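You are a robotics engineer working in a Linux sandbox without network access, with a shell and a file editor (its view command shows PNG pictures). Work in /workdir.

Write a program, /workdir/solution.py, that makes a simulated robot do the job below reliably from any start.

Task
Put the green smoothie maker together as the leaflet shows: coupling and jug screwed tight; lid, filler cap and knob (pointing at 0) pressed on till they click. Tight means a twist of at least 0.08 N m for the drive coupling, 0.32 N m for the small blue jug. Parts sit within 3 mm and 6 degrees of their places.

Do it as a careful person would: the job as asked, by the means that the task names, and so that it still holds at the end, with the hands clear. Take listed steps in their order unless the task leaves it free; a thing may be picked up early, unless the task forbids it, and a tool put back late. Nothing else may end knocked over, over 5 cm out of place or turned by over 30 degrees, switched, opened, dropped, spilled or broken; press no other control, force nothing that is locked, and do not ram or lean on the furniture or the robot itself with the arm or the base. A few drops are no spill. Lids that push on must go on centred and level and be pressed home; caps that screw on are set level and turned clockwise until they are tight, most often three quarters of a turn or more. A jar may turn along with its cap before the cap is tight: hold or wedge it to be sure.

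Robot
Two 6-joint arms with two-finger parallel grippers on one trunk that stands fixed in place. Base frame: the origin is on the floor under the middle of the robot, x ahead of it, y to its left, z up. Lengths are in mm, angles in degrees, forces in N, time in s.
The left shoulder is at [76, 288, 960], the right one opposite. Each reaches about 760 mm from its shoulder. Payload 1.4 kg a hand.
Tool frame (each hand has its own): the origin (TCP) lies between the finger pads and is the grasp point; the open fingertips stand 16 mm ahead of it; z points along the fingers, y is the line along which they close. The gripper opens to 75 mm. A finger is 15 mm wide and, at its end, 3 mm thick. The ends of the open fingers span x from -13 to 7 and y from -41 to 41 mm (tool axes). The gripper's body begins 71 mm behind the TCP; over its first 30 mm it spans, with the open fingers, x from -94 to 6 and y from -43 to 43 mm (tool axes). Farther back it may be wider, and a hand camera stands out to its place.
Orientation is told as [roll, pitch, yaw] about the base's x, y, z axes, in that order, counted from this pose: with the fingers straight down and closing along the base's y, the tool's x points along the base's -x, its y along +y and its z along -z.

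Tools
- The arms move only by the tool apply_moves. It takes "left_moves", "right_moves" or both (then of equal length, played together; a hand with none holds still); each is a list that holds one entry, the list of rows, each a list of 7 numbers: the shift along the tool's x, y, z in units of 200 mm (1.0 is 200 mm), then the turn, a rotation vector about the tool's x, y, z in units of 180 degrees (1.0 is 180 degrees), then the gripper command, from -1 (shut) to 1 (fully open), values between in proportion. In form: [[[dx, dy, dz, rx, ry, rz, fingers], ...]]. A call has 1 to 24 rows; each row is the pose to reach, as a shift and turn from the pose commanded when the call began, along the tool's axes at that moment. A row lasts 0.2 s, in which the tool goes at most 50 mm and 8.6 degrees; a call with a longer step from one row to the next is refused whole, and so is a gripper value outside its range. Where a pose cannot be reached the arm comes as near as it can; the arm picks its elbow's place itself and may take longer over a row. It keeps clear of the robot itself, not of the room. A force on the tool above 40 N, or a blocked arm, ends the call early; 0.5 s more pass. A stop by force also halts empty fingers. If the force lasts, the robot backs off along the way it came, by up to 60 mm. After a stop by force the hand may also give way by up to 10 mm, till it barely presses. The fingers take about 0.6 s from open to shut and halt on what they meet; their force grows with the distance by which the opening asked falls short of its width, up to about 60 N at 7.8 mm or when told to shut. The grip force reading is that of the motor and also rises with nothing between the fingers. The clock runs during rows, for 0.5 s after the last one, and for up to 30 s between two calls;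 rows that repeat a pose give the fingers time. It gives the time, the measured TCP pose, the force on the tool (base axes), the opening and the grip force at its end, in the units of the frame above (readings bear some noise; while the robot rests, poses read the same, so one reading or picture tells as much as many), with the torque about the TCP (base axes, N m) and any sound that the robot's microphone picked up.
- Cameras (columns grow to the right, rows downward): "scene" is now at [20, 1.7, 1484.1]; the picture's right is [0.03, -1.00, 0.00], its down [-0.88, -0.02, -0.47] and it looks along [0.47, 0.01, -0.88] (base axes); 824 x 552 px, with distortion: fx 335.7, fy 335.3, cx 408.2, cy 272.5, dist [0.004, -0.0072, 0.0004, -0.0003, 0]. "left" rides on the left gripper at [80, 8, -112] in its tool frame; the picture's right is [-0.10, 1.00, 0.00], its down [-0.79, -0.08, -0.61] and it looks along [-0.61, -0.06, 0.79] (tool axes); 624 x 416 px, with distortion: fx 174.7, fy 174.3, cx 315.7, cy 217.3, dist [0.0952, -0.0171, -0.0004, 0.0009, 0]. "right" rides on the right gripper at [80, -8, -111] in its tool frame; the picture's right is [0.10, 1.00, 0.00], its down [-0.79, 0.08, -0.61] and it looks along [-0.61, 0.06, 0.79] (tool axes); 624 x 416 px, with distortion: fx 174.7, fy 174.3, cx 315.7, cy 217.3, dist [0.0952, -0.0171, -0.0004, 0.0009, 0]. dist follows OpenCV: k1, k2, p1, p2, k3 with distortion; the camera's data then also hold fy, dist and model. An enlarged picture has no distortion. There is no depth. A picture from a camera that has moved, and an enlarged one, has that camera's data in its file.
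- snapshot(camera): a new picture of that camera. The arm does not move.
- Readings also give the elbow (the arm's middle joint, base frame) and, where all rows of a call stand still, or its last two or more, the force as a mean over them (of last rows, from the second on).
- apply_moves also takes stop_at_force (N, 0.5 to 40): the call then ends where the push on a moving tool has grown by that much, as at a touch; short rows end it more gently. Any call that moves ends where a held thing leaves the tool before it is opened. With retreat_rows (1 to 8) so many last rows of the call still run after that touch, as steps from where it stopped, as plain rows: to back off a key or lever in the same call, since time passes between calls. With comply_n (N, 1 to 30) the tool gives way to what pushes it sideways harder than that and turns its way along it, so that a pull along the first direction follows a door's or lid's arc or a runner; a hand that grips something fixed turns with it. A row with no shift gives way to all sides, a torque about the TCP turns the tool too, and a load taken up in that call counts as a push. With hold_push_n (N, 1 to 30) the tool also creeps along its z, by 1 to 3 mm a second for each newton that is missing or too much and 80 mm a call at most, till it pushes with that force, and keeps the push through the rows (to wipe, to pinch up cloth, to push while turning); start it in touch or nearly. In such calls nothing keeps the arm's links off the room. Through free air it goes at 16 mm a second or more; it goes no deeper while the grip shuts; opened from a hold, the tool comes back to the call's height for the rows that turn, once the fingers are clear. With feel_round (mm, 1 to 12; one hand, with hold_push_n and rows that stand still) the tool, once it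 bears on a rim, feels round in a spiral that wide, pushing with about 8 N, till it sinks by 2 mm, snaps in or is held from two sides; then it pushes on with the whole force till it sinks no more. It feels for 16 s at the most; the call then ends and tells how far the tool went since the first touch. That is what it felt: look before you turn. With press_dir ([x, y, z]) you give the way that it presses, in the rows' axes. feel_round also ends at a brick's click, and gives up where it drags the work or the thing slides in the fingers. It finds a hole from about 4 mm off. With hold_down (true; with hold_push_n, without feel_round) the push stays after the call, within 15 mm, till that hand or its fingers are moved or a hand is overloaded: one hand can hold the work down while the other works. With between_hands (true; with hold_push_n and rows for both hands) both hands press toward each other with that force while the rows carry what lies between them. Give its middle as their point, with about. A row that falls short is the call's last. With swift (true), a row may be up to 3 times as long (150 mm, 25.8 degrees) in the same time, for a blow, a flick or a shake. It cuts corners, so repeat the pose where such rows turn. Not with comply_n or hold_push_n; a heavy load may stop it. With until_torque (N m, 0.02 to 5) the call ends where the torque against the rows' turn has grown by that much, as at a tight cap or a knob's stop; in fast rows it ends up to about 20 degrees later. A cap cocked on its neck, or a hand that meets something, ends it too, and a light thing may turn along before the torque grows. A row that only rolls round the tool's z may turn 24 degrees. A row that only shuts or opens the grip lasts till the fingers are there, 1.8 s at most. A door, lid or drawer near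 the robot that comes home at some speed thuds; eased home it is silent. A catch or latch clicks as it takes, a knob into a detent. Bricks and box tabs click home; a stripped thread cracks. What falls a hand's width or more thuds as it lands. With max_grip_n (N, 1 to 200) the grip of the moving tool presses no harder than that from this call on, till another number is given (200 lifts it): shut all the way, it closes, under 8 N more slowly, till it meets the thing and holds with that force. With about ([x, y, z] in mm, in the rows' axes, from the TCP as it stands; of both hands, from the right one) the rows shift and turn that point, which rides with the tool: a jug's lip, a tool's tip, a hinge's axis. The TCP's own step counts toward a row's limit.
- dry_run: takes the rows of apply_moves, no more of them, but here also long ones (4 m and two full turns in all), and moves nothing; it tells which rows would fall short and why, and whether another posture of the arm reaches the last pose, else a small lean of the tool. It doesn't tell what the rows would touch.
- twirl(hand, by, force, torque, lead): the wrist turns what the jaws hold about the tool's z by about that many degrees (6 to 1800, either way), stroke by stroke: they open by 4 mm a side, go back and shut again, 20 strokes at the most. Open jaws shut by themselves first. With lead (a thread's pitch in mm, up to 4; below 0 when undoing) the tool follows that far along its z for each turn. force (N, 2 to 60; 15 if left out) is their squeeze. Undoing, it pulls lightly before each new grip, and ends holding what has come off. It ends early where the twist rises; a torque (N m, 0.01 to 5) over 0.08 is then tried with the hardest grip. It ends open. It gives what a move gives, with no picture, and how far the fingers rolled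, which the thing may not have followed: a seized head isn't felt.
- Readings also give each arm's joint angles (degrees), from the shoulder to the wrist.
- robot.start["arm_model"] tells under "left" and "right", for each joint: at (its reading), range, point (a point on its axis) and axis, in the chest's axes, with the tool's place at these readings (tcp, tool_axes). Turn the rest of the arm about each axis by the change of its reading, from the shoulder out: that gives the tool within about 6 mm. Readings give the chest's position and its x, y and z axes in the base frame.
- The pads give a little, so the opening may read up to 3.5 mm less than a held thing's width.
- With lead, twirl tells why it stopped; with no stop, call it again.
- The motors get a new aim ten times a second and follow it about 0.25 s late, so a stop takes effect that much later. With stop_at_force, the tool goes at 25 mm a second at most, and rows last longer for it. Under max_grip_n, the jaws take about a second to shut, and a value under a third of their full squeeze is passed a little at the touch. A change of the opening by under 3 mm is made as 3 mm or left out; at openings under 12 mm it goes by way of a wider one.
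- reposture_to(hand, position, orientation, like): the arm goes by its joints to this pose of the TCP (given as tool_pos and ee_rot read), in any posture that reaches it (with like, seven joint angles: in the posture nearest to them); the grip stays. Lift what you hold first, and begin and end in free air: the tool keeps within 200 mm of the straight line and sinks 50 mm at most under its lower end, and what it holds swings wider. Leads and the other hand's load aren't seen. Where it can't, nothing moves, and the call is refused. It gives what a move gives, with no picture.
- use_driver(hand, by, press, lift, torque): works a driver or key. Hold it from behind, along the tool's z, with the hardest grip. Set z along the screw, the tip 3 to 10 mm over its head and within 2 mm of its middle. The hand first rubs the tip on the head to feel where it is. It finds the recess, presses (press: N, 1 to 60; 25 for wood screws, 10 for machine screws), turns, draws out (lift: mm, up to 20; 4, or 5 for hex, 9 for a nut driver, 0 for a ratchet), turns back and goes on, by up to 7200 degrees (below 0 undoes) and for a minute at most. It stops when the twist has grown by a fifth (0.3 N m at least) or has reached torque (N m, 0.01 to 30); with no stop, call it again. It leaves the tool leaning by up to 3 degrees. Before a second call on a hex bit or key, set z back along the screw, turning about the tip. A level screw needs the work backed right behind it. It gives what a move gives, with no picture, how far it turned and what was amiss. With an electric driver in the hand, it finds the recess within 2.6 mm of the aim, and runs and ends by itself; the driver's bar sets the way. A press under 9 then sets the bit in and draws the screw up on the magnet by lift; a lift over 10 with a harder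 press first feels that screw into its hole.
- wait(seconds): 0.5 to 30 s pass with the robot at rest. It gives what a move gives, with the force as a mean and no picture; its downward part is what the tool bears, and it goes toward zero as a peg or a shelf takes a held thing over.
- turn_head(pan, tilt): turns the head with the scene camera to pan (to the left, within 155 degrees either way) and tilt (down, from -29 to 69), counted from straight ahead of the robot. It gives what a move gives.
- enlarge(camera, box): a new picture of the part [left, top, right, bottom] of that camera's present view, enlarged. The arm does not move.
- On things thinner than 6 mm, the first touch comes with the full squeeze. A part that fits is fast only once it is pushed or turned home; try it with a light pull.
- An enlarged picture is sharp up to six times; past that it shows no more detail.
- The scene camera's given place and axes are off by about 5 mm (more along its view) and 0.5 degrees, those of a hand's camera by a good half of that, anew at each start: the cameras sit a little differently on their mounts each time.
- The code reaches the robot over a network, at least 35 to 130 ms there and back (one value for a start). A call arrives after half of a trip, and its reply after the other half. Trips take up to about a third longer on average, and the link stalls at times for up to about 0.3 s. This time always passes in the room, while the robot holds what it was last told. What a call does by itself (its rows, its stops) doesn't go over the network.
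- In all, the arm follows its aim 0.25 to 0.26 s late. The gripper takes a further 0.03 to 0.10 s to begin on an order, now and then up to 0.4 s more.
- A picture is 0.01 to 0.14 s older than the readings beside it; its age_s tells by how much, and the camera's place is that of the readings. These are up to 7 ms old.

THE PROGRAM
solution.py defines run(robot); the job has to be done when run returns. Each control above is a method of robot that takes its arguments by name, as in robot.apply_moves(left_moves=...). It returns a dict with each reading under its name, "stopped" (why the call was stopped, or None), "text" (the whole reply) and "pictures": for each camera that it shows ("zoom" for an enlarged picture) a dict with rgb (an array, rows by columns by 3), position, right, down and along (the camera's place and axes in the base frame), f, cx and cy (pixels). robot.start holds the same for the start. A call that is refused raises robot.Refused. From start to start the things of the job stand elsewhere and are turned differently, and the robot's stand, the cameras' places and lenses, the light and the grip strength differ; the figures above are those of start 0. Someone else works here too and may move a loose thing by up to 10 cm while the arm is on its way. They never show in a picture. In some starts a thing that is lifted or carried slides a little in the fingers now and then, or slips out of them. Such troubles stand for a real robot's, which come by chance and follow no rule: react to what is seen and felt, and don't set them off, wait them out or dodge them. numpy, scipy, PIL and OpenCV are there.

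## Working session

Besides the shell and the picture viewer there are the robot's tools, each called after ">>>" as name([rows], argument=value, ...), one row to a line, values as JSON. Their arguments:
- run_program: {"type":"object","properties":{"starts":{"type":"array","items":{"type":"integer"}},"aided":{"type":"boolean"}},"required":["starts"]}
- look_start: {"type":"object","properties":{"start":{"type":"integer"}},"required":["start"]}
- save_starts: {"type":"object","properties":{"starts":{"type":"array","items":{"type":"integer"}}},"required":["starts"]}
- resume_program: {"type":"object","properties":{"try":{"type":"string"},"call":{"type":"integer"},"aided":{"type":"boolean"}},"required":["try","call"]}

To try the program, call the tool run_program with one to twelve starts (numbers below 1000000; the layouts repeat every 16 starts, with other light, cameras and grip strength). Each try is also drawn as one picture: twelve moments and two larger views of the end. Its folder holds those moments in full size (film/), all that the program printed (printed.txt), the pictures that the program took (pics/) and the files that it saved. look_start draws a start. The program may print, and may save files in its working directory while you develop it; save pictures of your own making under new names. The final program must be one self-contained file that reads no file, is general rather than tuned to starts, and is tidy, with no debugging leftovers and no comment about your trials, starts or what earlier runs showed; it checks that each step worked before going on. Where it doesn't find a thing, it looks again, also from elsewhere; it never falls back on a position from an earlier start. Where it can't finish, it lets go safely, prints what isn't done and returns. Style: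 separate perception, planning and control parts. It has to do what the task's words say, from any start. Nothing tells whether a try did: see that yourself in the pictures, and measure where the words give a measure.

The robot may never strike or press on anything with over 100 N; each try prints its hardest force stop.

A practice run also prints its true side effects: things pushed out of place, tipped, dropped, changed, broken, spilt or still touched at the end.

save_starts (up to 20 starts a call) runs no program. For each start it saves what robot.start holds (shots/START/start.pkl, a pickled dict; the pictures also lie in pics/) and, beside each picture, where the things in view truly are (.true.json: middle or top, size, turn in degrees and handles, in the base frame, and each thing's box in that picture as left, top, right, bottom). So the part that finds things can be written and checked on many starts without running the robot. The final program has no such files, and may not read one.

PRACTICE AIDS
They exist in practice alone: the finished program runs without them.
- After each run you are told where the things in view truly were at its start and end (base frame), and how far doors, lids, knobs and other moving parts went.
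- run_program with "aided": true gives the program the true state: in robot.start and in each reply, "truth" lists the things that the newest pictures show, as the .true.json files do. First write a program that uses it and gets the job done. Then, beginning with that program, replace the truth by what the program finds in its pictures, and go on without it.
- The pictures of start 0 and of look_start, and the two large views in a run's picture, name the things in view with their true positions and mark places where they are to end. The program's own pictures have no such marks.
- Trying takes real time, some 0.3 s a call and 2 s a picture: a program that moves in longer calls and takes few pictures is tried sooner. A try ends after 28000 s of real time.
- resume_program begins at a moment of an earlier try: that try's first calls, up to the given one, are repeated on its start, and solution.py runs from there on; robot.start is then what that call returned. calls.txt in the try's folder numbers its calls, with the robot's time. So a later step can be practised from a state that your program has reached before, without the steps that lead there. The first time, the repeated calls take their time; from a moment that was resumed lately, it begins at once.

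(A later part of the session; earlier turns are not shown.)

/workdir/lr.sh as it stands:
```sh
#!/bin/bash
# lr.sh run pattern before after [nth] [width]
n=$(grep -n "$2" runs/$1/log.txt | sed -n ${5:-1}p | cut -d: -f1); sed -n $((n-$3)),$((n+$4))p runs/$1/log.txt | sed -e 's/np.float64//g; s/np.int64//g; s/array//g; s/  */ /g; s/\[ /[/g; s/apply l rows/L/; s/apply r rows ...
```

>>> run_program(starts=[176,178,179,183,184,185,187,189,191,194,201,205], aided=true)

```text
start 176: the program ran to its end; ended at 972 s after 896 calls; force stops 0; side effects: none; picture: runs/036_start176/film.png
truly, at the start (base frame, mm): green motor base middle [425.0, -21.0, 792.0], turned -56.0 degrees; jug foot middle [306.0, 281.0, 760.0], turned 83.0 degrees; sealing ring middle [352.0, 182.0, 754.0], turned -45.0 degrees; speed knob middle [183.0, 162.0, 753.0], turned -115.0 degrees; drive coupling middle [285.0, 115.0, 750.0], turned -45.0 degrees; small blue jug middle [730.0, -208.0, 819.0], turned 144.0 degrees; small black lid middle [569.0, -201.0, 759.0], turned -36.0 degrees; yellow filler cap middle [685.0, -318.0, 758.0], turned -36.0 degrees; baking tray middle [282.0, 197.0, 746.0], turned -45.0 degrees; leaflet middle [632.0, 345.0, 873.0], turned -34.0 degrees
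truly, at the end (base frame, mm): green motor base middle [423.0, -20.0, 792.0], turned -59.0 degrees; jug foot middle [452.0, -1.0, 848.0], turned 121.0 degrees; sealing ring middle [452.0, -1.0, 854.0], turned -124.0 degrees; speed knob middle [373.0, -50.0, 783.0], turned -58.0 degrees; drive coupling middle [453.0, -1.0, 838.0], turned -36.0 degrees; small blue jug middle [452.0, 20.0, 931.0], turned -88.0 degrees; small black lid middle [452.0, -1.0, 1011.0], turned -11.0 degrees; yellow filler cap middle [452.0, -1.0, 1032.0], turned -2.0 degrees; baking tray middle [282.0, 196.0, 746.0], turned -45.0 degrees; leaflet middle [632.0, 345.0, 873.0], turned -34.0 degrees
knob: the fingers do not get down to the knob
knob: the knob is not where it was
knob: the fingers do not get down to the knob
The smoothie maker is put together.

start 178: the program ran to its end; ended at 846 s after 737 calls; force stops 0; side effects: none; picture: runs/036_start178/film.png
truly, at the start (base frame, mm): green motor base middle [458.0, 6.0, 792.0], turned 139.0 degrees; jug foot middle [295.0, 265.0, 760.0], turned 131.0 degrees; sealing ring middle [351.0, 162.0, 754.0], turned -42.0 degrees; speed knob middle [210.0, 117.0, 753.0], turned -124.0 degrees; drive coupling middle [287.0, 92.0, 750.0], turned -42.0 degrees; small blue jug middle [703.0, -198.0, 819.0], turned 136.0 degrees; small black lid middle [544.0, -168.0, 759.0], turned -44.0 degrees; yellow filler cap middle [643.0, -300.0, 758.0], turned -44.0 degrees; baking tray middle [280.0, 173.0, 746.0], turned -42.0 degrees; leaflet middle [554.0, 343.0, 873.0], turned -60.0 degrees
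truly, at the end (base frame, mm): green motor base middle [459.0, 6.0, 792.0], turned 137.0 degrees; jug foot middle [434.0, -20.0, 848.0], turned 136.0 degrees; sealing ring middle [435.0, -19.0, 854.0], turned -120.0 degrees; speed knob middle [499.0, 49.0, 783.0], turned 138.0 degrees; drive coupling middle [434.0, -20.0, 838.0], turned -30.0 degrees; small blue jug middle [437.0, 1.0, 931.0], turned -96.0 degrees; small black lid middle [434.0, -20.0, 1011.0], turned -13.0 degrees; yellow filler cap middle [434.0, -20.0, 1032.0], turned -9.0 degrees; baking tray middle [280.0, 173.0, 746.0], turned -42.0 degrees; leaflet middle [554.0, 343.0, 873.0], turned -60.0 degrees
The smoothie maker is put together.

start 179: the program ran to its end; ended at 1009 s after 915 calls; force stops 0; side effects: none; picture: runs/036_start179/film.png
truly, at the start (base frame, mm): green motor base middle [411.0, -28.0, 792.0], turned 132.0 degrees; jug foot middle [279.0, 299.0, 760.0], turned 128.0 degrees; sealing ring middle [355.0, 177.0, 754.0], turned -43.0 degrees; speed knob middle [220.0, 129.0, 753.0], turned -93.0 degrees; drive coupling middle [290.0, 108.0, 750.0], turned -43.0 degrees; small blue jug middle [730.0, -171.0, 819.0], turned 140.0 degrees; small black lid middle [569.0, -155.0, 759.0], turned -40.0 degrees; yellow filler cap middle [679.0, -278.0, 758.0], turned -40.0 degrees; baking tray middle [284.0, 190.0, 746.0], turned -43.0 degrees; leaflet middle [562.0, 325.0, 873.0], turned -47.0 degrees
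truly, at the end (base frame, mm): green motor base middle [411.0, -28.0, 792.0], turned 132.0 degrees; jug foot middle [383.0, -50.0, 848.0], turned 133.0 degrees; sealing ring middle [383.0, -50.0, 854.0], turned -125.0 degrees; speed knob middle [454.0, 11.0, 783.0], turned 133.0 degrees; small blue jug middle [755.0, -82.0, 787.0], turned 146.0 degrees; small black lid middle [565.0, -156.0, 759.0], turned -41.0 degrees; yellow filler cap middle [679.0, -278.0, 758.0], turned -40.0 degrees; baking tray middle [284.0, 190.0, 746.0], turned -43.0 degrees; leaflet middle [562.0, 325.0, 873.0], turned -47.0 degrees
jug: stopped in row 8 (right hand): the held thing left the tool
jug: the jug is not where it was
jug: the jug does not sit right
jug: the jug does not sit right
jug: the jug does not sit right
jug: the jug does not sit right
jug: the jug does not sit right
jug: the jug does not sit right
Not done: jug, lid, cap

start 183: the program ran to its end; ended at 853 s after 691 calls; force stops 0; side effects: none; picture: runs/036_start183/film.png
truly, at the start (base frame, mm): green motor base middle [528.0, -18.0, 792.0], turned -97.0 degrees; jug foot middle [542.0, 311.0, 760.0], turned 28.0 degrees; sealing ring middle [574.0, 174.0, 754.0], turned -88.0 degrees; speed knob middle [438.0, 225.0, 753.0], turned 137.0 degrees; drive coupling middle [479.0, 171.0, 750.0], turned -88.0 degrees; small blue jug middle [570.0, -326.0, 819.0], turned 91.0 degrees; small black lid middle [477.0, -194.0, 759.0], turned -89.0 degrees; yellow filler cap middle [455.0, -357.0, 758.0], turned -89.0 degrees; baking tray middle [533.0, 232.0, 746.0], turned -88.0 degrees; baking tray middle [524.0, -271.0, 746.0], turned -89.0 degrees
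truly, at the end (base frame, mm): green motor base middle [479.0, 0.0, 792.0], turned -101.0 degrees; jug foot middle [513.0, -7.0, 848.0], turned 79.0 degrees; sealing ring middle [513.0, -7.0, 854.0], turned -116.0 degrees; speed knob middle [421.0, 11.0, 783.0], turned -100.0 degrees; drive coupling middle [513.0, -7.0, 838.0], turned -99.0 degrees; small blue jug middle [528.0, 8.0, 931.0], turned -135.0 degrees; small black lid middle [513.0, -7.0, 1011.0], turned -69.0 degrees; yellow filler cap middle [513.0, -7.0, 1032.0], turned -44.0 degrees; baking tray middle [524.0, -271.0, 746.0], turned -89.0 degrees; baking tray middle [533.0, 232.0, 746.0], turned -88.0 degrees
The smoothie maker is put together.

start 184: the program ran to its end; ended at 947 s after 813 calls; force stops 0; side effects: none; picture: runs/036_start184/film.png
truly, at the start (base frame, mm): green motor base middle [542.0, 43.0, 792.0], turned -83.0 degrees; jug foot middle [578.0, 350.0, 760.0], turned -70.0 degrees; sealing ring middle [578.0, 230.0, 754.0], turned -90.0 degrees; speed knob middle [489.0, 318.0, 753.0], turned 73.0 degrees; drive coupling middle [483.0, 230.0, 750.0], turned -90.0 degrees; small blue jug middle [612.0, -314.0, 819.0], turned 82.0 degrees; small black lid middle [542.0, -168.0, 759.0], turned -98.0 degrees; yellow filler cap middle [494.0, -326.0, 758.0], turned -98.0 degrees; baking tray middle [575.0, -252.0, 746.0], turned -98.0 degrees; baking tray middle [538.0, 290.0, 746.0], turned -90.0 degrees
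truly, at the end (base frame, mm): green motor base middle [463.0, -7.0, 792.0], turned -89.0 degrees; jug foot middle [498.0, -8.0, 848.0], turned -89.0 degrees; sealing ring middle [497.0, -8.0, 854.0], turned -119.0 degrees; speed knob middle [405.0, -9.0, 783.0], turned -87.0 degrees; small blue jug middle [516.0, 4.0, 931.0], turned -147.0 degrees; small black lid middle [498.0, -8.0, 1011.0], turned -82.0 degrees; yellow filler cap middle [498.0, -8.0, 1032.0], turned -64.0 degrees; baking tray middle [538.0, 290.0, 746.0], turned -90.0 degrees
coupling: the fingers do not get down to the coupling
coupling: the fingers have missed the coupling
coupling: the fingers do not get down to the coupling
The smoothie maker is put together.

start 185: the program ran to its end; ended at 833 s after 766 calls; force stops 0; side effects: none; picture: runs/036_start185/film.png
truly, at the start (base frame, mm): green motor base middle [582.0, -69.0, 792.0], turned 95.0 degrees; jug foot middle [598.0, 254.0, 760.0], turned -40.0 degrees; sealing ring middle [552.0, 120.0, 754.0], turned -96.0 degrees; speed knob middle [455.0, 320.0, 753.0], turned -125.0 degrees; drive coupling middle [457.0, 130.0, 750.0], turned -96.0 degrees; small blue jug middle [617.0, -389.0, 819.0], turned 104.0 degrees; small black lid middle [497.0, -280.0, 759.0], turned -76.0 degrees; yellow filler cap middle [512.0, -444.0, 758.0], turned -76.0 degrees; baking tray middle [559.0, -345.0, 746.0], turned -76.0 degrees; baking tray middle [518.0, 184.0, 746.0], turned -96.0 degrees
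truly, at the end (base frame, mm): green motor base middle [460.0, -76.0, 792.0], turned 120.0 degrees; jug foot middle [428.0, -93.0, 848.0], turned -60.0 degrees; sealing ring middle [427.0, -93.0, 854.0], turned -123.0 degrees; speed knob middle [511.0, -47.0, 783.0], turned 118.0 degrees; drive coupling middle [429.0, -94.0, 838.0], turned -108.0 degrees; small blue jug middle [444.0, -79.0, 931.0], turned -137.0 degrees; small black lid middle [428.0, -93.0, 1011.0], turned -39.0 degrees; yellow filler cap middle [428.0, -93.0, 1032.0], turned -31.0 degrees; baking tray middle [559.0, -345.0, 746.0], turned -76.0 degrees
The smoothie maker is put together.

start 187: the program ran to its end; ended at 1040 s after 778 calls; force stops 0; side effects: none; picture: runs/036_start187/film.png
truly, at the start (base frame, mm): green motor base middle [492.0, -121.0, 792.0], turned -82.0 degrees; jug foot middle [568.0, 185.0, 760.0], turned 5.0 degrees; sealing ring middle [560.0, 82.0, 754.0], turned -88.0 degrees; speed knob middle [431.0, 264.0, 753.0], turned 93.0 degrees; drive coupling middle [465.0, 79.0, 750.0], turned -88.0 degrees; small blue jug middle [552.0, -441.0, 819.0], turned 83.0 degrees; small black lid middle [478.0, -297.0, 759.0], turned -97.0 degrees; yellow filler cap middle [434.0, -456.0, 758.0], turned -97.0 degrees; baking tray middle [514.0, -380.0, 746.0], turned -97.0 degrees; baking tray middle [518.0, 141.0, 746.0], turned -88.0 degrees
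truly, at the end (base frame, mm): green motor base middle [477.0, -83.0, 792.0], turned -81.0 degrees; jug foot middle [513.0, -76.0, 848.0], turned -81.0 degrees; sealing ring middle [513.0, -76.0, 854.0], turned -108.0 degrees; speed knob middle [419.0, -91.0, 783.0], turned -82.0 degrees; small blue jug middle [539.0, -388.0, 782.0], turned 130.0 degrees; small black lid middle [473.0, -293.0, 759.0], turned -95.0 degrees; yellow filler cap middle [434.0, -456.0, 758.0], turned -97.0 degrees; baking tray middle [514.0, -380.0, 746.0], turned -97.0 degrees
foot: the foot is not where it was
jug: stopped in row 5 (right hand): the held thing left the tool
jug: the jug is not where it was
jug: the jug does not sit right
jug: the jug does not sit right
jug: the jug does not sit right
jug: the jug does not sit right
jug: the jug does not sit right
jug: the jug does not sit right
Not done: jug, lid, cap

start 189: the program ran to its end; ended at 872 s after 714 calls; force stops 0; side effects: none; picture: runs/036_start189/film.png
truly, at the start (base frame, mm): green motor base middle [584.0, 47.0, 792.0], turned -86.0 degrees; jug foot middle [568.0, 349.0, 760.0], turned -73.0 degrees; sealing ring middle [562.0, 229.0, 754.0], turned -93.0 degrees; speed knob middle [432.0, 347.0, 753.0], turned 133.0 degrees; drive coupling middle [467.0, 234.0, 750.0], turned -93.0 degrees; small blue jug middle [609.0, -277.0, 819.0], turned 86.0 degrees; small black lid middle [528.0, -137.0, 759.0], turned -94.0 degrees; yellow filler cap middle [493.0, -298.0, 758.0], turned -94.0 degrees; baking tray middle [568.0, -217.0, 746.0], turned -94.0 degrees; baking tray middle [525.0, 291.0, 746.0], turned -93.0 degrees
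truly, at the end (base frame, mm): green motor base middle [486.0, 11.0, 792.0], turned -90.0 degrees; jug foot middle [521.0, 10.0, 848.0], turned -90.0 degrees; sealing ring middle [520.0, 10.0, 854.0], turned -115.0 degrees; speed knob middle [428.0, 12.0, 783.0], turned -90.0 degrees; drive coupling middle [522.0, 11.0, 838.0], turned -109.0 degrees; small blue jug middle [543.0, 12.0, 931.0], turned -174.0 degrees; small black lid middle [521.0, 10.0, 1011.0], turned -79.0 degrees; yellow filler cap middle [521.0, 10.0, 1032.0], turned -59.0 degrees; baking tray middle [525.0, 291.0, 746.0], turned -93.0 degrees
The smoothie maker is put together.

start 191: the program ran to its end; ended at 812 s after 701 calls; force stops 0; side effects: none; picture: runs/036_start191/film.png
truly, at the start (base frame, mm): green motor base middle [418.0, -31.0, 792.0], turned -59.0 degrees; jug foot middle [290.0, 300.0, 760.0], turned 148.0 degrees; sealing ring middle [352.0, 182.0, 754.0], turned -45.0 degrees; speed knob middle [231.0, 175.0, 753.0], turned -96.0 degrees; drive coupling middle [285.0, 115.0, 750.0], turned -45.0 degrees; small blue jug middle [765.0, -201.0, 819.0], turned 116.0 degrees; small black lid middle [625.0, -121.0, 759.0], turned -64.0 degrees; yellow filler cap middle [675.0, -278.0, 758.0], turned -64.0 degrees; baking tray middle [281.0, 197.0, 746.0], turned -45.0 degrees; leaflet middle [525.0, 404.0, 873.0], turned -45.0 degrees
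truly, at the end (base frame, mm): green motor base middle [416.0, -28.0, 792.0], turned -64.0 degrees; jug foot middle [447.0, -12.0, 848.0], turned 116.0 degrees; sealing ring middle [446.0, -11.0, 854.0], turned -117.0 degrees; speed knob middle [363.0, -54.0, 783.0], turned -63.0 degrees; drive coupling middle [448.0, -12.0, 838.0], turned -50.0 degrees; small blue jug middle [455.0, 8.0, 931.0], turned -112.0 degrees; small black lid middle [447.0, -12.0, 1011.0], turned -24.0 degrees; yellow filler cap middle [447.0, -12.0, 1032.0], turned -28.0 degrees; leaflet middle [525.0, 404.0, 873.0], turned -45.0 degrees; baking tray middle [282.0, 196.0, 746.0], turned -45.0 degrees
The smoothie maker is put together.

start 194: the program ran to its end; ended at 255 s after 381 calls; force stops 0; side effects: none; picture: runs/036_start194/film.png
truly, at the start (base frame, mm): green motor base middle [458.0, 6.0, 792.0], turned 139.0 degrees; jug foot middle [295.0, 265.0, 760.0], turned 131.0 degrees; sealing ring middle [351.0, 162.0, 754.0], turned -42.0 degrees; speed knob middle [210.0, 117.0, 753.0], turned -124.0 degrees; drive coupling middle [287.0, 92.0, 750.0], turned -42.0 degrees; small blue jug middle [703.0, -198.0, 819.0], turned 136.0 degrees; small black lid middle [544.0, -168.0, 759.0], turned -44.0 degrees; yellow filler cap middle [643.0, -300.0, 758.0], turned -44.0 degrees; baking tray middle [280.0, 173.0, 746.0], turned -42.0 degrees; leaflet middle [554.0, 343.0, 873.0], turned -60.0 degrees
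truly, at the end (base frame, mm): green motor base middle [458.0, 6.0, 792.0], turned 139.0 degrees; jug foot middle [295.0, 265.0, 760.0], turned 131.0 degrees; sealing ring middle [351.0, 162.0, 754.0], turned -42.0 degrees; speed knob middle [244.0, 174.0, 753.0], turned -116.0 degrees; drive coupling middle [287.0, 92.0, 750.0], turned -42.0 degrees; small blue jug middle [703.0, -198.0, 819.0], turned 136.0 degrees; small black lid middle [544.0, -168.0, 759.0], turned -44.0 degrees; yellow filler cap middle [643.0, -300.0, 758.0], turned -44.0 degrees; baking tray middle [280.0, 173.0, 746.0], turned -42.0 degrees; leaflet middle [554.0, 343.0, 873.0], turned -60.0 degrees
knob: the knob is not where it was
knob: the knob and its seat are not both within reach
knob: the knob and its seat are not both within reach
knob: the knob and its seat are not both within reach
knob: the knob and its seat are not both within reach
knob: the knob and its seat are not both within reach
knob: the knob and its seat are not both within reach
knob: the knob and its seat are not both within reach
Not done: knob, coupling, foot, ring, jug, lid, cap

start 201: the program ran to its end; ended at 891 s after 782 calls; force stops 0; side effects: none; picture: runs/036_start201/film.png
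truly, at the start (base frame, mm): green motor base middle [582.0, -69.0, 792.0], turned 95.0 degrees; jug foot middle [598.0, 254.0, 760.0], turned -40.0 degrees; sealing ring middle [552.0, 120.0, 754.0], turned -96.0 degrees; speed knob middle [455.0, 320.0, 753.0], turned -125.0 degrees; drive coupling middle [457.0, 130.0, 750.0], turned -96.0 degrees; small blue jug middle [617.0, -389.0, 819.0], turned 104.0 degrees; small black lid middle [497.0, -280.0, 759.0], turned -76.0 degrees; yellow filler cap middle [512.0, -444.0, 758.0], turned -76.0 degrees; baking tray middle [559.0, -345.0, 746.0], turned -76.0 degrees; baking tray middle [518.0, 184.0, 746.0], turned -96.0 degrees
truly, at the end (base frame, mm): green motor base middle [451.0, -74.0, 792.0], turned 120.0 degrees; jug foot middle [421.0, -92.0, 848.0], turned -60.0 degrees; sealing ring middle [421.0, -92.0, 854.0], turned -139.0 degrees; speed knob middle [501.0, -45.0, 783.0], turned 119.0 degrees; drive coupling middle [420.0, -92.0, 838.0], turned -118.0 degrees; small blue jug middle [429.0, -72.0, 931.0], turned -112.0 degrees; small black lid middle [421.0, -92.0, 1011.0], turned -51.0 degrees; yellow filler cap middle [421.0, -92.0, 1032.0], turned -26.0 degrees; baking tray middle [559.0, -345.0, 746.0], turned -76.0 degrees
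knob: the knob is not where it was
ring: the seat of the ring is out of reach
The smoothie maker is put together.

start 205: the program ran to its end; ended at 896 s after 779 calls; force stops 0; side effects: none; picture: runs/036_start205/film.png
truly, at the start (base frame, mm): green motor base middle [584.0, 47.0, 792.0], turned -86.0 degrees; jug foot middle [568.0, 349.0, 760.0], turned -73.0 degrees; sealing ring middle [562.0, 229.0, 754.0], turned -93.0 degrees; speed knob middle [432.0, 347.0, 753.0], turned 133.0 degrees; drive coupling middle [467.0, 234.0, 750.0], turned -93.0 degrees; small blue jug middle [609.0, -277.0, 819.0], turned 86.0 degrees; small black lid middle [528.0, -137.0, 759.0], turned -94.0 degrees; yellow filler cap middle [493.0, -298.0, 758.0], turned -94.0 degrees; baking tray middle [525.0, 291.0, 746.0], turned -93.0 degrees; baking tray middle [568.0, -217.0, 746.0], turned -94.0 degrees
truly, at the end (base frame, mm): green motor base middle [482.0, 8.0, 792.0], turned -92.0 degrees; jug foot middle [518.0, 7.0, 848.0], turned -92.0 degrees; sealing ring middle [518.0, 8.0, 854.0], turned -123.0 degrees; speed knob middle [424.0, 10.0, 783.0], turned -93.0 degrees; drive coupling middle [518.0, 7.0, 838.0], turned -99.0 degrees; small blue jug middle [537.0, 18.0, 931.0], turned -151.0 degrees; small black lid middle [518.0, 7.0, 1011.0], turned -79.0 degrees; yellow filler cap middle [518.0, 7.0, 1032.0], turned -59.0 degrees; baking tray middle [525.0, 291.0, 746.0], turned -93.0 degrees
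foot: the foot is not where it was
ring: the ring does not sit right
ring: the ring does not sit right
The smoothie maker is put together.
```

```bash
cd /workdir; ./lr.sh 036_start179 "TROUBLE jug" 22 40 1 220; echo; ./lr.sh 036_start187 "TROUBLE jug" 22 30 1 220
```

```text
find cap [683.6 -284.7] [683.6 -284.7 742.3] yaw 3.6 tilt 0.1 q 0.96 true cap [679. -278. 744.] yaw -40.0 tilt 0
plan stop jug [296. 102. 744.] 0.869979448613886 ((-10), (50), -1) 70
plan stop jug [296. 210. 744.] 0.8429235742085408 ((-10), (50), -1) 75
 #620 t619.6 R 24 p[660.7 -260.8 942.6] F[-4. -0.9 -0.8] w40.0/0 
 #621 t621.0 R 4 p[691.4 -212.7 932.3] F[-3.1 -1.2 0.1] w40.0/0 
look jug [717.7 -160.1 744.7] yaw -39.9 tilt 0.5 q 0.83 451 moved [-2. 3.8 0.7] true jug [713.5 -157.2 744. ] yaw -40.0 tilt 0
 #623 t623.4 R 1 p[699.8 -210. 910.5] F[-4.3 -0.9 -1.3] w40.0/0 
look jug [716.9 -159.4 745. ] yaw -39.7 tilt 0.4 q 0.83 469 moved [-0.8 0.7 0.3] true jug [713.5 -157.2 744. ] yaw -40.0 tilt 0
 #625 t625.0 R 3 p[702.2 -210.1 894. ] F[0.6 0. 1.1] w40.0/0 
 #626 t625.7 R 1 p[703.6 -210.9 889.3] F[2.3 0.6 0.2] w40.0/0 
 #627 t626.5 R 1 p[701. -211.5 886.4] F[-1.3 -0.4 -0.2] w40.0/0 
 #628 t627.2 R 1 p[701.9 -210.6 885.7] F[-2.8 -1. -0.9] w40.0/0 
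 #629 t628.0 R 1 p[704.6 -210.1 888.7] F[2.9 -0.5 0.2] w40.0/0 
 #630 t628.7 R 1 p[699.6 -211.3 884.6] F[-2.3 -0.1 -1. ] w40.0/0 
 #631 t629.5 R 1 p[699.6 -210.6 884.6] F[-3.1 -0.4 -0.5] w40.0/0 
reach jug [-2.7 -0.8 -2.6]
 #632 t630.4 apply {'max_grip_n': 200} r rows 1 p[699.5 -211.5 884.6] F[-1.3 0.2 -0.5] w4.5/52 
look jug [712.7 -157.2 746.6] yaw -33.5 tilt 1.5 q 0.79 468 moved [-4.2 2.2 1.6] true jug [708. -156.3 743. ] yaw -33.0 tilt 2
 #634 t632.0 R 3 p[700.2 -212.2 908.8] F[3. 0.5 -1. ] w4.5/52 
held jug [713.7 -156.3 770.6] yaw -33.5 tilt 1.7 q 0.78 463 moved [0. -0. -0.1] true jug [708. -156.3 766. ] yaw -33.0 tilt 2
 #636 t634.4 R 24 p[653.2 -96.2 956.4] F[0.6 -0.3 0. ] w0.0/40 stopped in row 8 (right hand): the held thing left the tool; the commanded pose is now the measured one
 #637 t635.1 repos {'hand': 'right', 'position': [653.2, -96.2, 956.4], 'orientation': [3.2, -49.9, 3.1], 'like': [20.9, 50.0, 0.0, 50.3, 30.6, 100.4, 11.5]} r rows 0 p[653.4 -96.9 956.5] F[0.2 -0.2 -0.8] w0.0/41 
TROUBLE jug stopped in row 8 (right hand): the held thing left the tool
 #638 t636.1 R 1 p[653.4 -96.6 956.4] F[-0.9 0.6 0.7] w24.0/0 
 #639 t641.5 R 24 p[304.6 -431.1 996.2] F[1.4 0.5 0.4] w24.0/0 
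 #640 t643.0 R 5 p[230.7 -427.9 998.5] F[1.6 -0.8 -0.2] w24.0/0 
 #641 t643.8 repos {'hand': 'right', 'position': [230.7, -427.9, 998.5], 'orientation': [1.3, 0.3, -1.7], 'like': [-31.7, -3.8, 0.0, 104.1, 80.6, 89.1, -30.0]} r rows 0 p[231. -428. 998.4] F[-0.5 0.4 -0.1] w24.0/0 
 #642 t644.6 repos {'hand': 'left', 'position': [228.0, 426.7, 998.8], 'orientation': [-0.7, 0.5, -1.4], 'like': [-30.8, -4.8, 0.0, 105.0, 80.6, 89.7, -32.2]} l rows 0 p[227.4 426.3 998.5] F[0.1 -0.3 -0.4] w74.9/0 
 #643 t645.6 turn_ {'pan': 0, 'tilt': 57} 
find base [388. -57.7] [388.2 -57.7 735.9] yaw 41.8 tilt 0.4 q 0.90 true base [384.6 -51.8 740. ] yaw 42.0 tilt 0
find jug [658.9 -38.4] [671.9 4.4 743.8] yaw 0.1 tilt 0.2 q 0.00 true jug [737.2 -70. 694. ] yaw -34.0 tilt 93
find jug [719. -63.] [665.7 4.6 744.1] yaw 2.9 tilt 0.4 q 0.00 true jug [737.2 -70. 694. ] yaw -34.0 tilt 93
find lid [572. -160.9] [567.9 -161.9 742.4] yaw 0.0 tilt 0.2 q 0.92 true lid [565. -156. 744.] yaw -41.0 tilt 0
find cap [683.6 -284.7] [683.7 -284.7 742.3] yaw 4.3 tilt 0.1 q 0.96 true cap [679. -278. 744.] yaw -40.0 tilt 0
plan jug -inf ((-180), (-45), -1) -150.52608292092128
 #651 t651.9 turn_ {'pan': 0, 'tilt': 57} 
find base [388.2 -57.7] [388.2 -57.7 735.9] yaw 41.8 tilt 0.4 q 0.90 true base [384.6 -51.8 740. ] yaw 42.0 tilt 0
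find jug [658.9 -38.4] [671.2 3.5 743.6] yaw 1.0 tilt 0.2 q 0.00 true jug [737.2 -70. 694. ] yaw -34.0 tilt 93
find jug [719. -63.] [662.5 1. 744. ] yaw 5.8 tilt 0.3 q 0.00 true jug [737.2 -70. 694. ] yaw -34.0 tilt 93
find lid [567.9 -161.9] [567.9 -161.9 742.5] yaw 0.0 tilt 0.2 q 0.92 true lid [565. -156. 744.] yaw -41.0 tilt 0
find cap [683.7 -284.7] [683.6 -284.7 742.4] yaw 4.4 tilt 0.1 q 0.96 true cap [679. -278. 744.] yaw -40.0 tilt 0
plan stop jug [296. 102. 744.] 1.4922634846984135 ((25), (50), 1) 35
plan stop jug [296. 210. 744.] 1.465207994780392 ((25), (50), 1) 40
 #659 t664.1 R 24 p[598.4 -146.5 948.5] F[-4. -1.5 -0.8] w40.0/0 
 #660 t666.1 R 7 p[617.2 0.9 933. ] F[-3. -2.3 -0.3] w40.0/0 
look jug [663.4 -38.6 741.5] yaw -77.9 tilt 1.1 q 0.31 430 moved [4.5 -0.1 -2.5] true jug [737.2 -70. 694. ] yaw -34.0 tilt 93
 #662 t668.9 R 3 p[617.2 1.1 933.2] F[-2.6 -1.5 -0.6] w40.0/0 
look jug [662.3 -38.3 742. ] yaw -79.0 tilt 1.2 q 0.31 429 moved [3.4 0.2 -2. ] true jug [737.2 -70. 694. ] yaw -34.0 tilt 93
TROUBLE jug the jug is not where it was
 #664 t676.6 R 24 p[340.7 -416.6 991.6] F[2.4 -1. 1. ] w40.0/0 
 #665 t678.6 R 7 p[231.6 -426.8 999.2] F[2.3 -0.5 0.8] w40.0/0 
 #666 t679.3 repos {'hand': 'right', 'position': [231.6, -426.8, 999.2], 'orientation': [1.5, 0.3, -1.7], 'like': [-31.5, -3.7, 0.0, 103.8, 80.9, 88.8, -29.8]} r rows 0 p[231.8 -426.8 999.2] F[0.5 0.4 -0.6] w40.0/0 
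 #667 t680.1 repos {'hand': 'left', 'position': [227.4, 426.3, 998.5], 'orientation': [-0.7, 0.6, -1.4], 'like': [-30.8, -4.8, 0.0, 105.2, 80.6, 89.7, -32.2]} l rows 0 p[227.6 426.5 998.7] F[0.1 -0.8 -0.9] w74.9/0 
 #668 t681.1 turn_ {'pan': 0, 'tilt': 57} 
find base [388.2 -57.7] [388.2 -57.7 735.9] yaw 41.8 tilt 0.4 q 0.90 true base [384.6 -51.8 740. ] yaw 42.0 tilt 0
find jug [719. -63.] [662.9 0.2 744.4] yaw 3.5 tilt 0.1 q 0.00 true jug [737.2 -70. 694. ] yaw -34.0 tilt 93
find lid [567.9 -161.9] [567.9 -161.9 742.5] yaw 0.0 tilt 0.2 q 0.92 true lid [565. -156. 744.] yaw -41.0 tilt 0
find cap [683.6 -284.7] [683.7 -284.7 742.3] yaw 4.3 tilt 0.1 q 0.96 true cap [679. -278. 744.] yaw -40.0 tilt 0
 #675 t688.4 R 14 p[285. -191.4 935.1] F[0. -0.7 -0.5] w74.9/0 
 #677 t691.0 R 8 p[361.3 -338.3 958.9] F[-1.1 -0.2 -1.3] w74.9/0 
 #679 t694.4 R 12 p[418.5 -90.3 999.3] F[0.9 0.2 0.3] w74.9/0 
find jug [701. -69.] [753.9 -110.6 745.9] yaw -75.4 tilt 0.1 q 0.00 true jug [737.2 -70. 694. ] yaw -34.0 tilt 93
 #682 t697.4 R 9 p[519.1 -301.3 975.8] F[1. 0. 1.1] w74.9/0 

examine ring [-1.5 1. 0.2] yaw 55.4 tilt 0.6 ring [513. -76. 852.] yaw -108.0 tilt 0 base [512.1 -77.4 740. ] yaw -171.0 tilt 0
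DONE ring
 #523 t635.0 L 24 p[254.5 427.3 997.5] F[0.5 0.2 1.2] w74.9/0 
 #524 t636.1 L 2 p[228.6 432.5 999.3] F[1.3 -0.4 0.7] w74.9/0 
plan jug 1.6080131401387783 ((-15), (25), 1) 34.77621642298104
 #525 t640.9 R 13 p[560. -370.5 955.2] F[-1.4 0. 0.4] w40.2/0 
look jug [559.1 -420.2 741.6] yaw -95.8 tilt 0.5 q 0.85 568 moved [-0.2 3.1 -2.4] true jug [554.6 -419.7 744. ] yaw -97.0 tilt 0
 #527 t643.7 R 1 p[565.4 -369.5 927.8] F[-1.6 1. -0.7] w40.2/0 
look jug [559. -419. 740.9] yaw -95.7 tilt 0.5 q 0.85 552 moved [-0.1 1.2 -0.7] true jug [554.6 -419.7 744. ] yaw -97.0 tilt 0
 #529 t645.5 R 4 p[568.4 -368.1 906. ] F[0.4 -0.2 1.3] w40.2/0 
 #530 t646.3 R 1 p[568.7 -369.3 904. ] F[-1.3 0. -0.3] w40.2/0 
 #531 t647.1 R 1 p[567.8 -369.8 898.8] F[-1.8 0.8 -0.3] w40.2/0 
 #532 t648.0 R 1 p[568.5 -369.2 900.2] F[0.3 -0.2 -0.1] w40.2/0 
 #533 t648.9 R 1 p[568.1 -369.8 899. ] F[-0.7 0.3 -0.2] w40.2/0 
reach jug [-0.6 -0.1 -2.3]
 #534 t649.9 apply {'max_grip_n': 200} r rows 1 p[567.9 -369.3 899.1] F[-0.1 -0.7 -0.3] w3.5/54 
look jug [558.8 -419. 742.1] yaw -94.8 tilt 0.8 q 0.82 526 moved [-0.2 0.1 1.2] true jug [555.2 -419.6 744. ] yaw -96.0 tilt 0
 #536 t651.7 R 3 p[567.9 -368.5 920.5] F[0.7 0.2 -2.2] w3.5/54 
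 #538 t652.7 R 1 p[567.7 -369.2 920.9] F[0.1 0.8 -2.4] w3.5/55 
held jug [559.3 -419.3 764. ] yaw -94.8 tilt 0.9 q 0.83 526 moved [0. -0.1 -0. ] true jug [555.2 -419.6 764. ] yaw -96.0 tilt 0
 #540 t655.1 R 22 p[581.3 -371.8 986.8] F[1.7 -0.1 0.4] w0.0/42 stopped in row 5 (right hand): the held thing left the tool; the commanded pose is now the measured one
 #541 t656.0 repos {'hand': 'right', 'position': [581.3, -371.8, 986.8], 'orientation': [0.5, -32.6, -15.6], 'like': [-7.2, 39.1, 0.0, 53.6, 54.9, 94.0, 7.1]} r rows 0 p[581.2 -371.7 986.6] F[0.2 0.5 0.3] w0.0/42 
TROUBLE jug stopped in row 5 (right hand): the held thing left the tool
 #542 t657.0 R 1 p[581.3 -371.6 986.7] F[0.3 0.2 0. ] w24.2/0 
 #543 t660.7 R 15 p[221.1 -442.9 1000.4] F[2.7 -0.9 2. ] w24.2/0 
 #544 t661.6 repos {'hand': 'right', 'position': [221.1, -442.9, 1000.4], 'orientation': [-4.0, -4.4, -0.2], 'like': [-34.3, -10.0, 0.0, 108.6, 75.6, 90.9, -34.0]} r rows 0 p[221. -442.6 1000. ] F[-1.4 1. -0.4] w24.2/0 
 #545 t662.4 repos {'hand': 'left', 'position': [228.6, 432.5, 999.3], 'orientation': [-0.1, -1.0, 0.6], 'like': [-32.4, -5.3, 0.0, 105.1, 79.5, 89.3, -31.9]} l rows 0 p[228. 431.8 998.9] F[-0.2 0.3 0.5] w74.9/0 
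 #546 t663.6 turn_ {'pan': 0, 'tilt': 57} 
find base [514.8 -80.4] [517. -79. 734.8] yaw -171.8 tilt 0.5 q 0.80 true base [512.1 -77.4 740. ] yaw -171.0 tilt 0
find jug [580.6 -424.3] [470.1 -313.6 743.5] yaw -102.8 tilt 0.2 q 0.00 true jug [525.2 -371.5 687. ] yaw -50.0 tilt 83
find jug [497. -360.] [464.5 -309.2 742.9] yaw -101.8 tilt 0.2 q 0.00 true jug [525.2 -371.5 687. ] yaw -50.0 tilt 83
find lid [481.8 -298.6] [476.7 -294.3 740.2] yaw 0.0 tilt 0.4 q 0.95 true lid [473. -293. 744.] yaw -95.0 tilt 0
find cap [437. -457.5] [437.2 -457.5 740.6] yaw 3.0 tilt 0.2 q 0.99 true cap [434. -456. 744.] yaw -97.0 tilt 0
plan jug 1.606785035374421 ((-20), (25), -1) 21.48875299062314
 #554 t676.0 R 14 p[544.9 -478.3 958.2] F[-1.9 1.1 -1. ] w40.2/0 
look jug [580.1 -426.3 738.5] yaw -82.1 tilt 0.5 q 0.18 576 moved [-0.5 -2. -5.5] true jug [525.2 -371.5 687. ] yaw -50.0 tilt 83
 #556 t678.9 R 3 p[545.1 -478.2 958.4] F[-2.8 0.7 -0.2] w40.2/0 
look jug [582.9 -425.5 738.3] yaw -86.1 tilt 1.3 q 0.18 578 moved [2.3 -1.2 -5.7] true jug [525.2 -371.5 687. ] yaw -50.0 tilt 83
TROUBLE jug the jug is not where it was
 #558 t684.4 R 13 p[220.5 -442.2 1002.5] F[2.1 -0.6 0.1] w40.2/0 
 #559 t685.3 repos {'hand': 'right', 'position': [220.5, -442.2, 1002.5], 'orientation': [-4.0, -4.2, 0.0], 'like': [-34.2, -10.0, 0.0, 108.1, 76.2, 91.0, -34.1]} r rows 0 p[220.8 -441.7 1002.3] F[-0.4 -0.6 0.4] w40.2/0 
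 #560 t686.2 repos {'hand': 'left', 'position': [228.0, 431.8, 998.9], 'orientation': [-0.2, -0.9, 0.5], 'like': [-32.4, -5.3, 0.0, 105.2, 79.4, 89.4, -31.8]} l rows 0 p[228.1 432. 999.1] F[0.3 0.5 0.2] w74.9/0 
 #561 t687.3 turn_ {'pan': 0, 'tilt': 57} 
find base [517. -79.] [517. -79. 734.8] yaw -171.8 tilt 0.5 q 0.79 true base [512.1 -77.4 740. ] yaw -171.0 tilt 0
find jug [497. -360.] [463.7 -308.5 743.3] yaw -101.5 tilt 0.2 q 0.00 true jug [525.2 -371.5 687. ] yaw -50.0 tilt 83
find lid [476.7 -294.3] [476.6 -294.3 740.4] yaw 0.0 tilt 0.5 q 0.94 true lid [473. -293. 744.] yaw -95.0 tilt 0
find cap [437.2 -457.5] [437. -457.3 740.9] yaw -5.1 tilt 0.2 q 0.99 true cap [434. -456. 744.] yaw -97.0 tilt 0
 #568 t698.1 R 15 p[281.6 -185.6 931.3] F[0.3 -0.1 0.8] w74.9/0 
 #570 t701.1 R 9 p[357.2 -342.9 963. ] F[-0.1 0.2 -2. ] w74.9/0 
find jug [491. -369.] [554.3 -395.6 743.8] yaw -28.8 tilt 0.4 q 0.00 true jug [525.2 -371.5 687. ] yaw -50.0 tilt 83
 #573 t705.0 R 11 p[412.4 -84.6 1006.9] F[0.7 0.4 0.2] w74.9/0 
 #575 t707.9 R 9 p[514.5 -306.7 989.9] F[-0.7 0. -0.7] w74.9/0 
find jug [548. -372.] [492.8 -381.2 743.3] yaw 53.9 tilt 0.3 q 0.30 true jug [525.2 -371.5 687. ] yaw -50.0 tilt 83
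```

View /workdir/runs/036_start179/film.png

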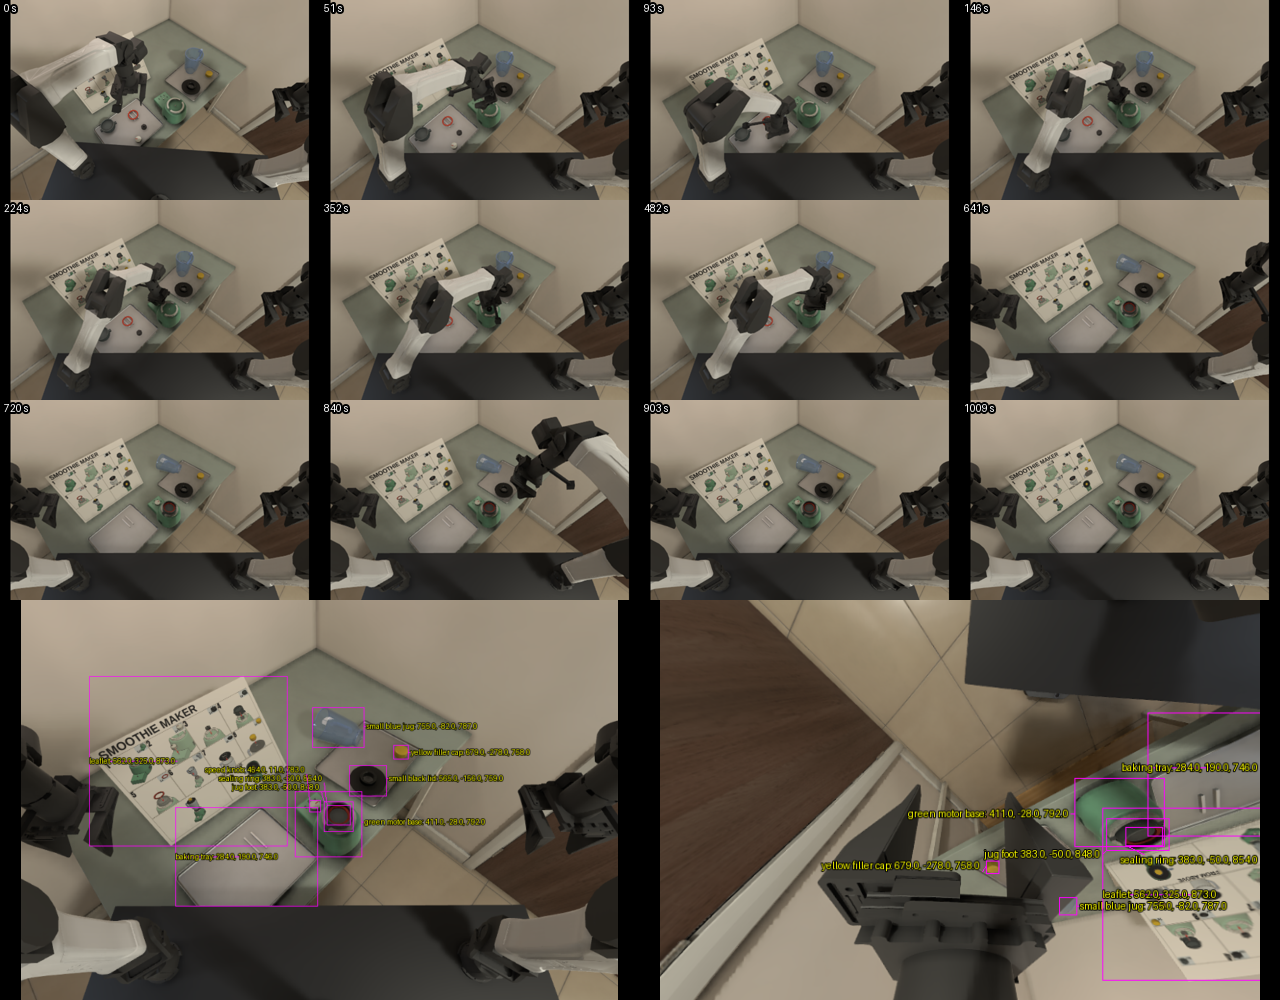

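```bash
cd /workdir; for d in runs/0[23]*_start*; do [ -f $d/log.txt ] || continue; grep -H -n "^TROUBLE.*\(left the tool\|slipped\)" $d/log.txt | while IFS=: read f n rest; do nm=$(echo $rest | cut -d' ' -f2); after=$(tail -n +$n $f | grep -m1 "^find $nm" | sed 's/.*true//'); echo "${f:5:12} $rest | $after" | cut -c1-170; done; done; ls -d runs/0[23]*_start* | wc -l
```

```text
024_start119 TROUBLE ring stopped in row 6 (left hand): the held thing left the tool |  ring [575. 193. 742.] yaw -99.0 tilt 14
028_start114 TROUBLE knob the knob has slipped | 
028_start119 TROUBLE coupling stopped in row 3 (left hand): the held thing left the tool | 
028_start123 TROUBLE coupling stopped in row 2 (left hand): the held thing left the tool | 
028_start124 TROUBLE ring stopped in row 1 (left hand): the held thing left the tool |  ring [521. 221. 752.] yaw -97.0 tilt 0
028_start124 TROUBLE jug stopped in row 4 (right hand): the held thing left the tool |  jug [ 488.8 -440.2  684. ] yaw -27.0 tilt 84
030_start134 TROUBLE ring the ring has slipped |  ring [530. 183. 752.] yaw -87.0 tilt 0
030_start136 TROUBLE ring the ring has slipped |  ring [580. 226. 752.] yaw -96.0 tilt 0
030_start136 TROUBLE ring the ring has slipped |  ring [585. 232. 752.] yaw -84.0 tilt 0
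030_start140 TROUBLE ring the ring has slipped | 
030_start140 TROUBLE ring the ring has slipped | 
030_start140 TROUBLE ring the ring has slipped | 
030_start140 TROUBLE ring the ring has slipped | 
030_start140 TROUBLE ring the ring has slipped | 
031_start144 TROUBLE ring the ring has slipped | 
031_start144 TROUBLE ring the ring has slipped | 
031_start148 TROUBLE coupling stopped in row 3 (left hand): the held thing left the tool | 
031_start150 TROUBLE ring the ring has slipped |  ring [531. 184. 752.] yaw -88.0 tilt 0
031_start156 TROUBLE ring the ring has slipped |  ring [523. 217. 752.] yaw -88.0 tilt 0
036_start179 TROUBLE jug stopped in row 8 (right hand): the held thing left the tool |  jug [737.2 -70.  694. ] yaw -34.0 tilt 93
036_start187 TROUBLE jug stopped in row 5 (right hand): the held thing left the tool |  jug [ 525.2 -371.5  687. ] yaw -50.0 tilt 83
97
```

```bash
cd /workdir; ./lr.sh 036_start194 "TROUBLE knob" 8 36 1 200
```

```text
lanes knob [((-131.99999999999997), (39.0))]
plan stop knob [248. 162. 744.] 2.853434591970384 ((10), (-20), 0) -70
plan stop knob [272. 150. 744.] 2.8532277083202837 ((10), (-20), 0) -70
plan stop knob [272. 174. 744.] 2.8563249340081494 ((10), (-20), 0) -50
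 #55 t78.5 L 20 p[217.1 114.5 809.1] F[-0.6 0.5 -0.1] w44.0/0 
look knob [203.8 105.6 759.2] yaw 47.1 tilt 0.4 q 0.43 127 moved [-4.1 -5.6 15.2] true knob [244. 174. 744.] yaw 64.0 tilt 0
 #57 t80.1 L 3 p[217. 114.5 809. ] F[1.2 -0.5 0.1] w44.0/0 
look knob [203. 106. 744.] yaw 55.0 tilt 1.9 q 0.43 127 moved [-4.9 -5.3 0. ] true knob [244. 174. 744.] yaw 64.0 tilt 0
TROUBLE knob the knob is not where it was
 #59 t85.2 L 20 p[231.3 428. 998.1] F[-0.3 -0.7 -0.6] w44.0/0 
 #60 t86.0 repos {'hand': 'left', 'position': [231.3, 428.0, 998.1], 'orientation': [-1.6, -1.3, 1.7], 'like': [-32.3, -4.8, 0.0, 104.9, 79.6, 88.0, -30.7]} l rows 0 p[231.9 427.4 997.6] F[-0.4 0. 0.2
 #61 t86.8 repos {'hand': 'right', 'position': [229.8, -430.2, 998.2], 'orientation': [-0.2, -1.2, 2.3], 'like': [-31.4, -5.9, 0.0, 105.9, 78.9, 89.5, -33.6]} r rows 0 p[230. -430.8 1000. ] F[0.3 -0.4
 #62 t88.0 turn_ {'pan': 0, 'tilt': 57} 
find base [436.3 -23.3] [436.2 -23.3 732.8] yaw 49.6 tilt 0.1 q 0.97 true base [434.7 -20.8 740. ] yaw 49.0 tilt 0
find jug [691.9 -185. ] [692. -185. 736.3] yaw -53.7 tilt 0.2 q 0.80 true jug [687.5 -183.1 744. ] yaw -44.0 tilt 0
find lid [544.5 -170.6] [544.5 -170.6 738.9] yaw -0.0 tilt 0.3 q 0.90 true lid [544. -168. 744.] yaw -44.0 tilt 0
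find cap [643.7 -301.3] [643.7 -301.4 740.4] yaw 5.0 tilt 0.4 q 0.99 true cap [643. -300. 744.] yaw -44.0 tilt 0
find ring [349. 157.8] [349. 157.8 749. ] yaw -0.0 tilt 0.5 q 0.92 true ring [351. 162. 752.] yaw -42.0 tilt 0
lanes ring [(48, 15)]
find foot [293.4 261.2] [293.4 261.2 736.9] yaw -48.7 tilt 0.5 q 0.83 true foot [295. 265. 744.] yaw 131.0 tilt 0
find coupling [284.9 87.1] [284.9 87.1 743.3] yaw 0.0 tilt 0.2 q 0.95 true coupling [287. 92. 744.] yaw -42.0 tilt 0
find knob [578. 429.] [554.7 414.5 744.1] yaw 4.5 tilt 0.0 q 0.45 true knob [244. 174. 744.] yaw 64.0 tilt 0
find knob [740. 387.] [741.1 398.7 744.2] yaw -89.2 tilt 0.0 q 0.48 true knob [244. 174. 744.] yaw 64.0 tilt 0
find knob [674. 498.] [650.4 504.9 743.8] yaw -0.3 tilt 0.1 q 0.00 true knob [244. 174. 744.] yaw 64.0 tilt 0
find knob [245. 177.] [241.8 168.7 741.9] yaw 64.6 tilt 0.2 q 0.77 true knob [244. 174. 744.] yaw 64.0 tilt 0
find knob [500. 513.] [503.6 515. 744. ] yaw -149.2 tilt 0.1 q 0.54 true knob [244. 174. 744.] yaw 64.0 tilt 0
find knob [671. 219.] [660.2 215.2 744. ] yaw 11.6 tilt 0.0 q 0.52 true knob [244. 174. 744.] yaw 64.0 tilt 0
find knob [524. 516.] [503.6 515.1 744. ] yaw -149.0 tilt 0.1 q 0.53 true knob [244. 174. 744.] yaw 64.0 tilt 0
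find knob [512. 543.] [503.6 515. 744. ] yaw -149.1 tilt 0.1 q 0.56 true knob [244. 174. 744.] yaw 64.0 tilt 0
plan knob -inf ((-180), (-45), 0) -75.02908548885924
 #83 t97.9 turn_ {'pan': 0, 'tilt': 57} 
find base [436.2 -23.3] [434. -22.5 734.4] yaw 50.2 tilt 0.9 q 0.89 true base [434.7 -20.8 740. ] yaw 49.0 tilt 0
find jug [692. -185.] [692. -185. 736.3] yaw -43.7 tilt 0.2 q 0.86 true jug [687.5 -183.1 744. ] yaw -44.0 tilt 0
find lid [544.5 -170.6] [544.5 -170.6 738.9] yaw -0.0 tilt 0.3 q 0.91 true lid [544. -168. 744.] yaw -44.0 tilt 0
find cap [643.7 -301.4] [643.7 -301.3 740.5] yaw 4.9 tilt 0.4 q 0.99 true cap [643. -300. 744.] yaw -44.0 tilt 0
find ring [349. 157.8] [349. 157.8 749. ] yaw 0.0 tilt 0.5 q 0.92 true ring [351. 162. 752.] yaw -42.0 tilt 0
lanes ring [(48, 15)]
find foot [293.4 261.2] [293.5 261.2 736.8] yaw -48.7 tilt 0.5 q 0.83 true foot [295. 265. 744.] yaw 131.0 tilt 0
find coupling [284.9 87.1] [284.9 87.1 743.3] yaw -0.0 tilt 0.2 q 0.95 true coupling [287. 92. 744.] yaw -42.0 tilt 0
find knob [241.8 168.7] [241.8 168.8 741.7] yaw 64.4 tilt 0.2 q 0.74 true knob [244. 174. 744.] yaw 64.0 tilt 0
find knob [578. 429.] [554.6 414.5 744.1] yaw 4.5 tilt 0.0 q 0.46 true knob [244. 174. 744.] yaw 64.0 tilt 0
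find knob [740. 387.] [741.1 398.7 744.2] yaw -89.0 tilt 0.0 q 0.49 true knob [244. 174. 744.] yaw 64.0 tilt 0
find knob [674. 498.] [650.4 504.8 743.8] yaw 0.2 tilt 0.1 q 0.00 true knob [244. 174. 744.] yaw 64.0 tilt 0
find knob [245. 177.] [241.8 168.7 741.8] yaw 64.5 tilt 0.2 q 0.77 true knob [244. 174. 744.] yaw 64.0 tilt 0
find knob [500. 513.] [503.5 515. 744. ] yaw -148.9 tilt 0.1 q 0.52 true knob [244. 174. 744.] yaw 64.0 tilt 0
```

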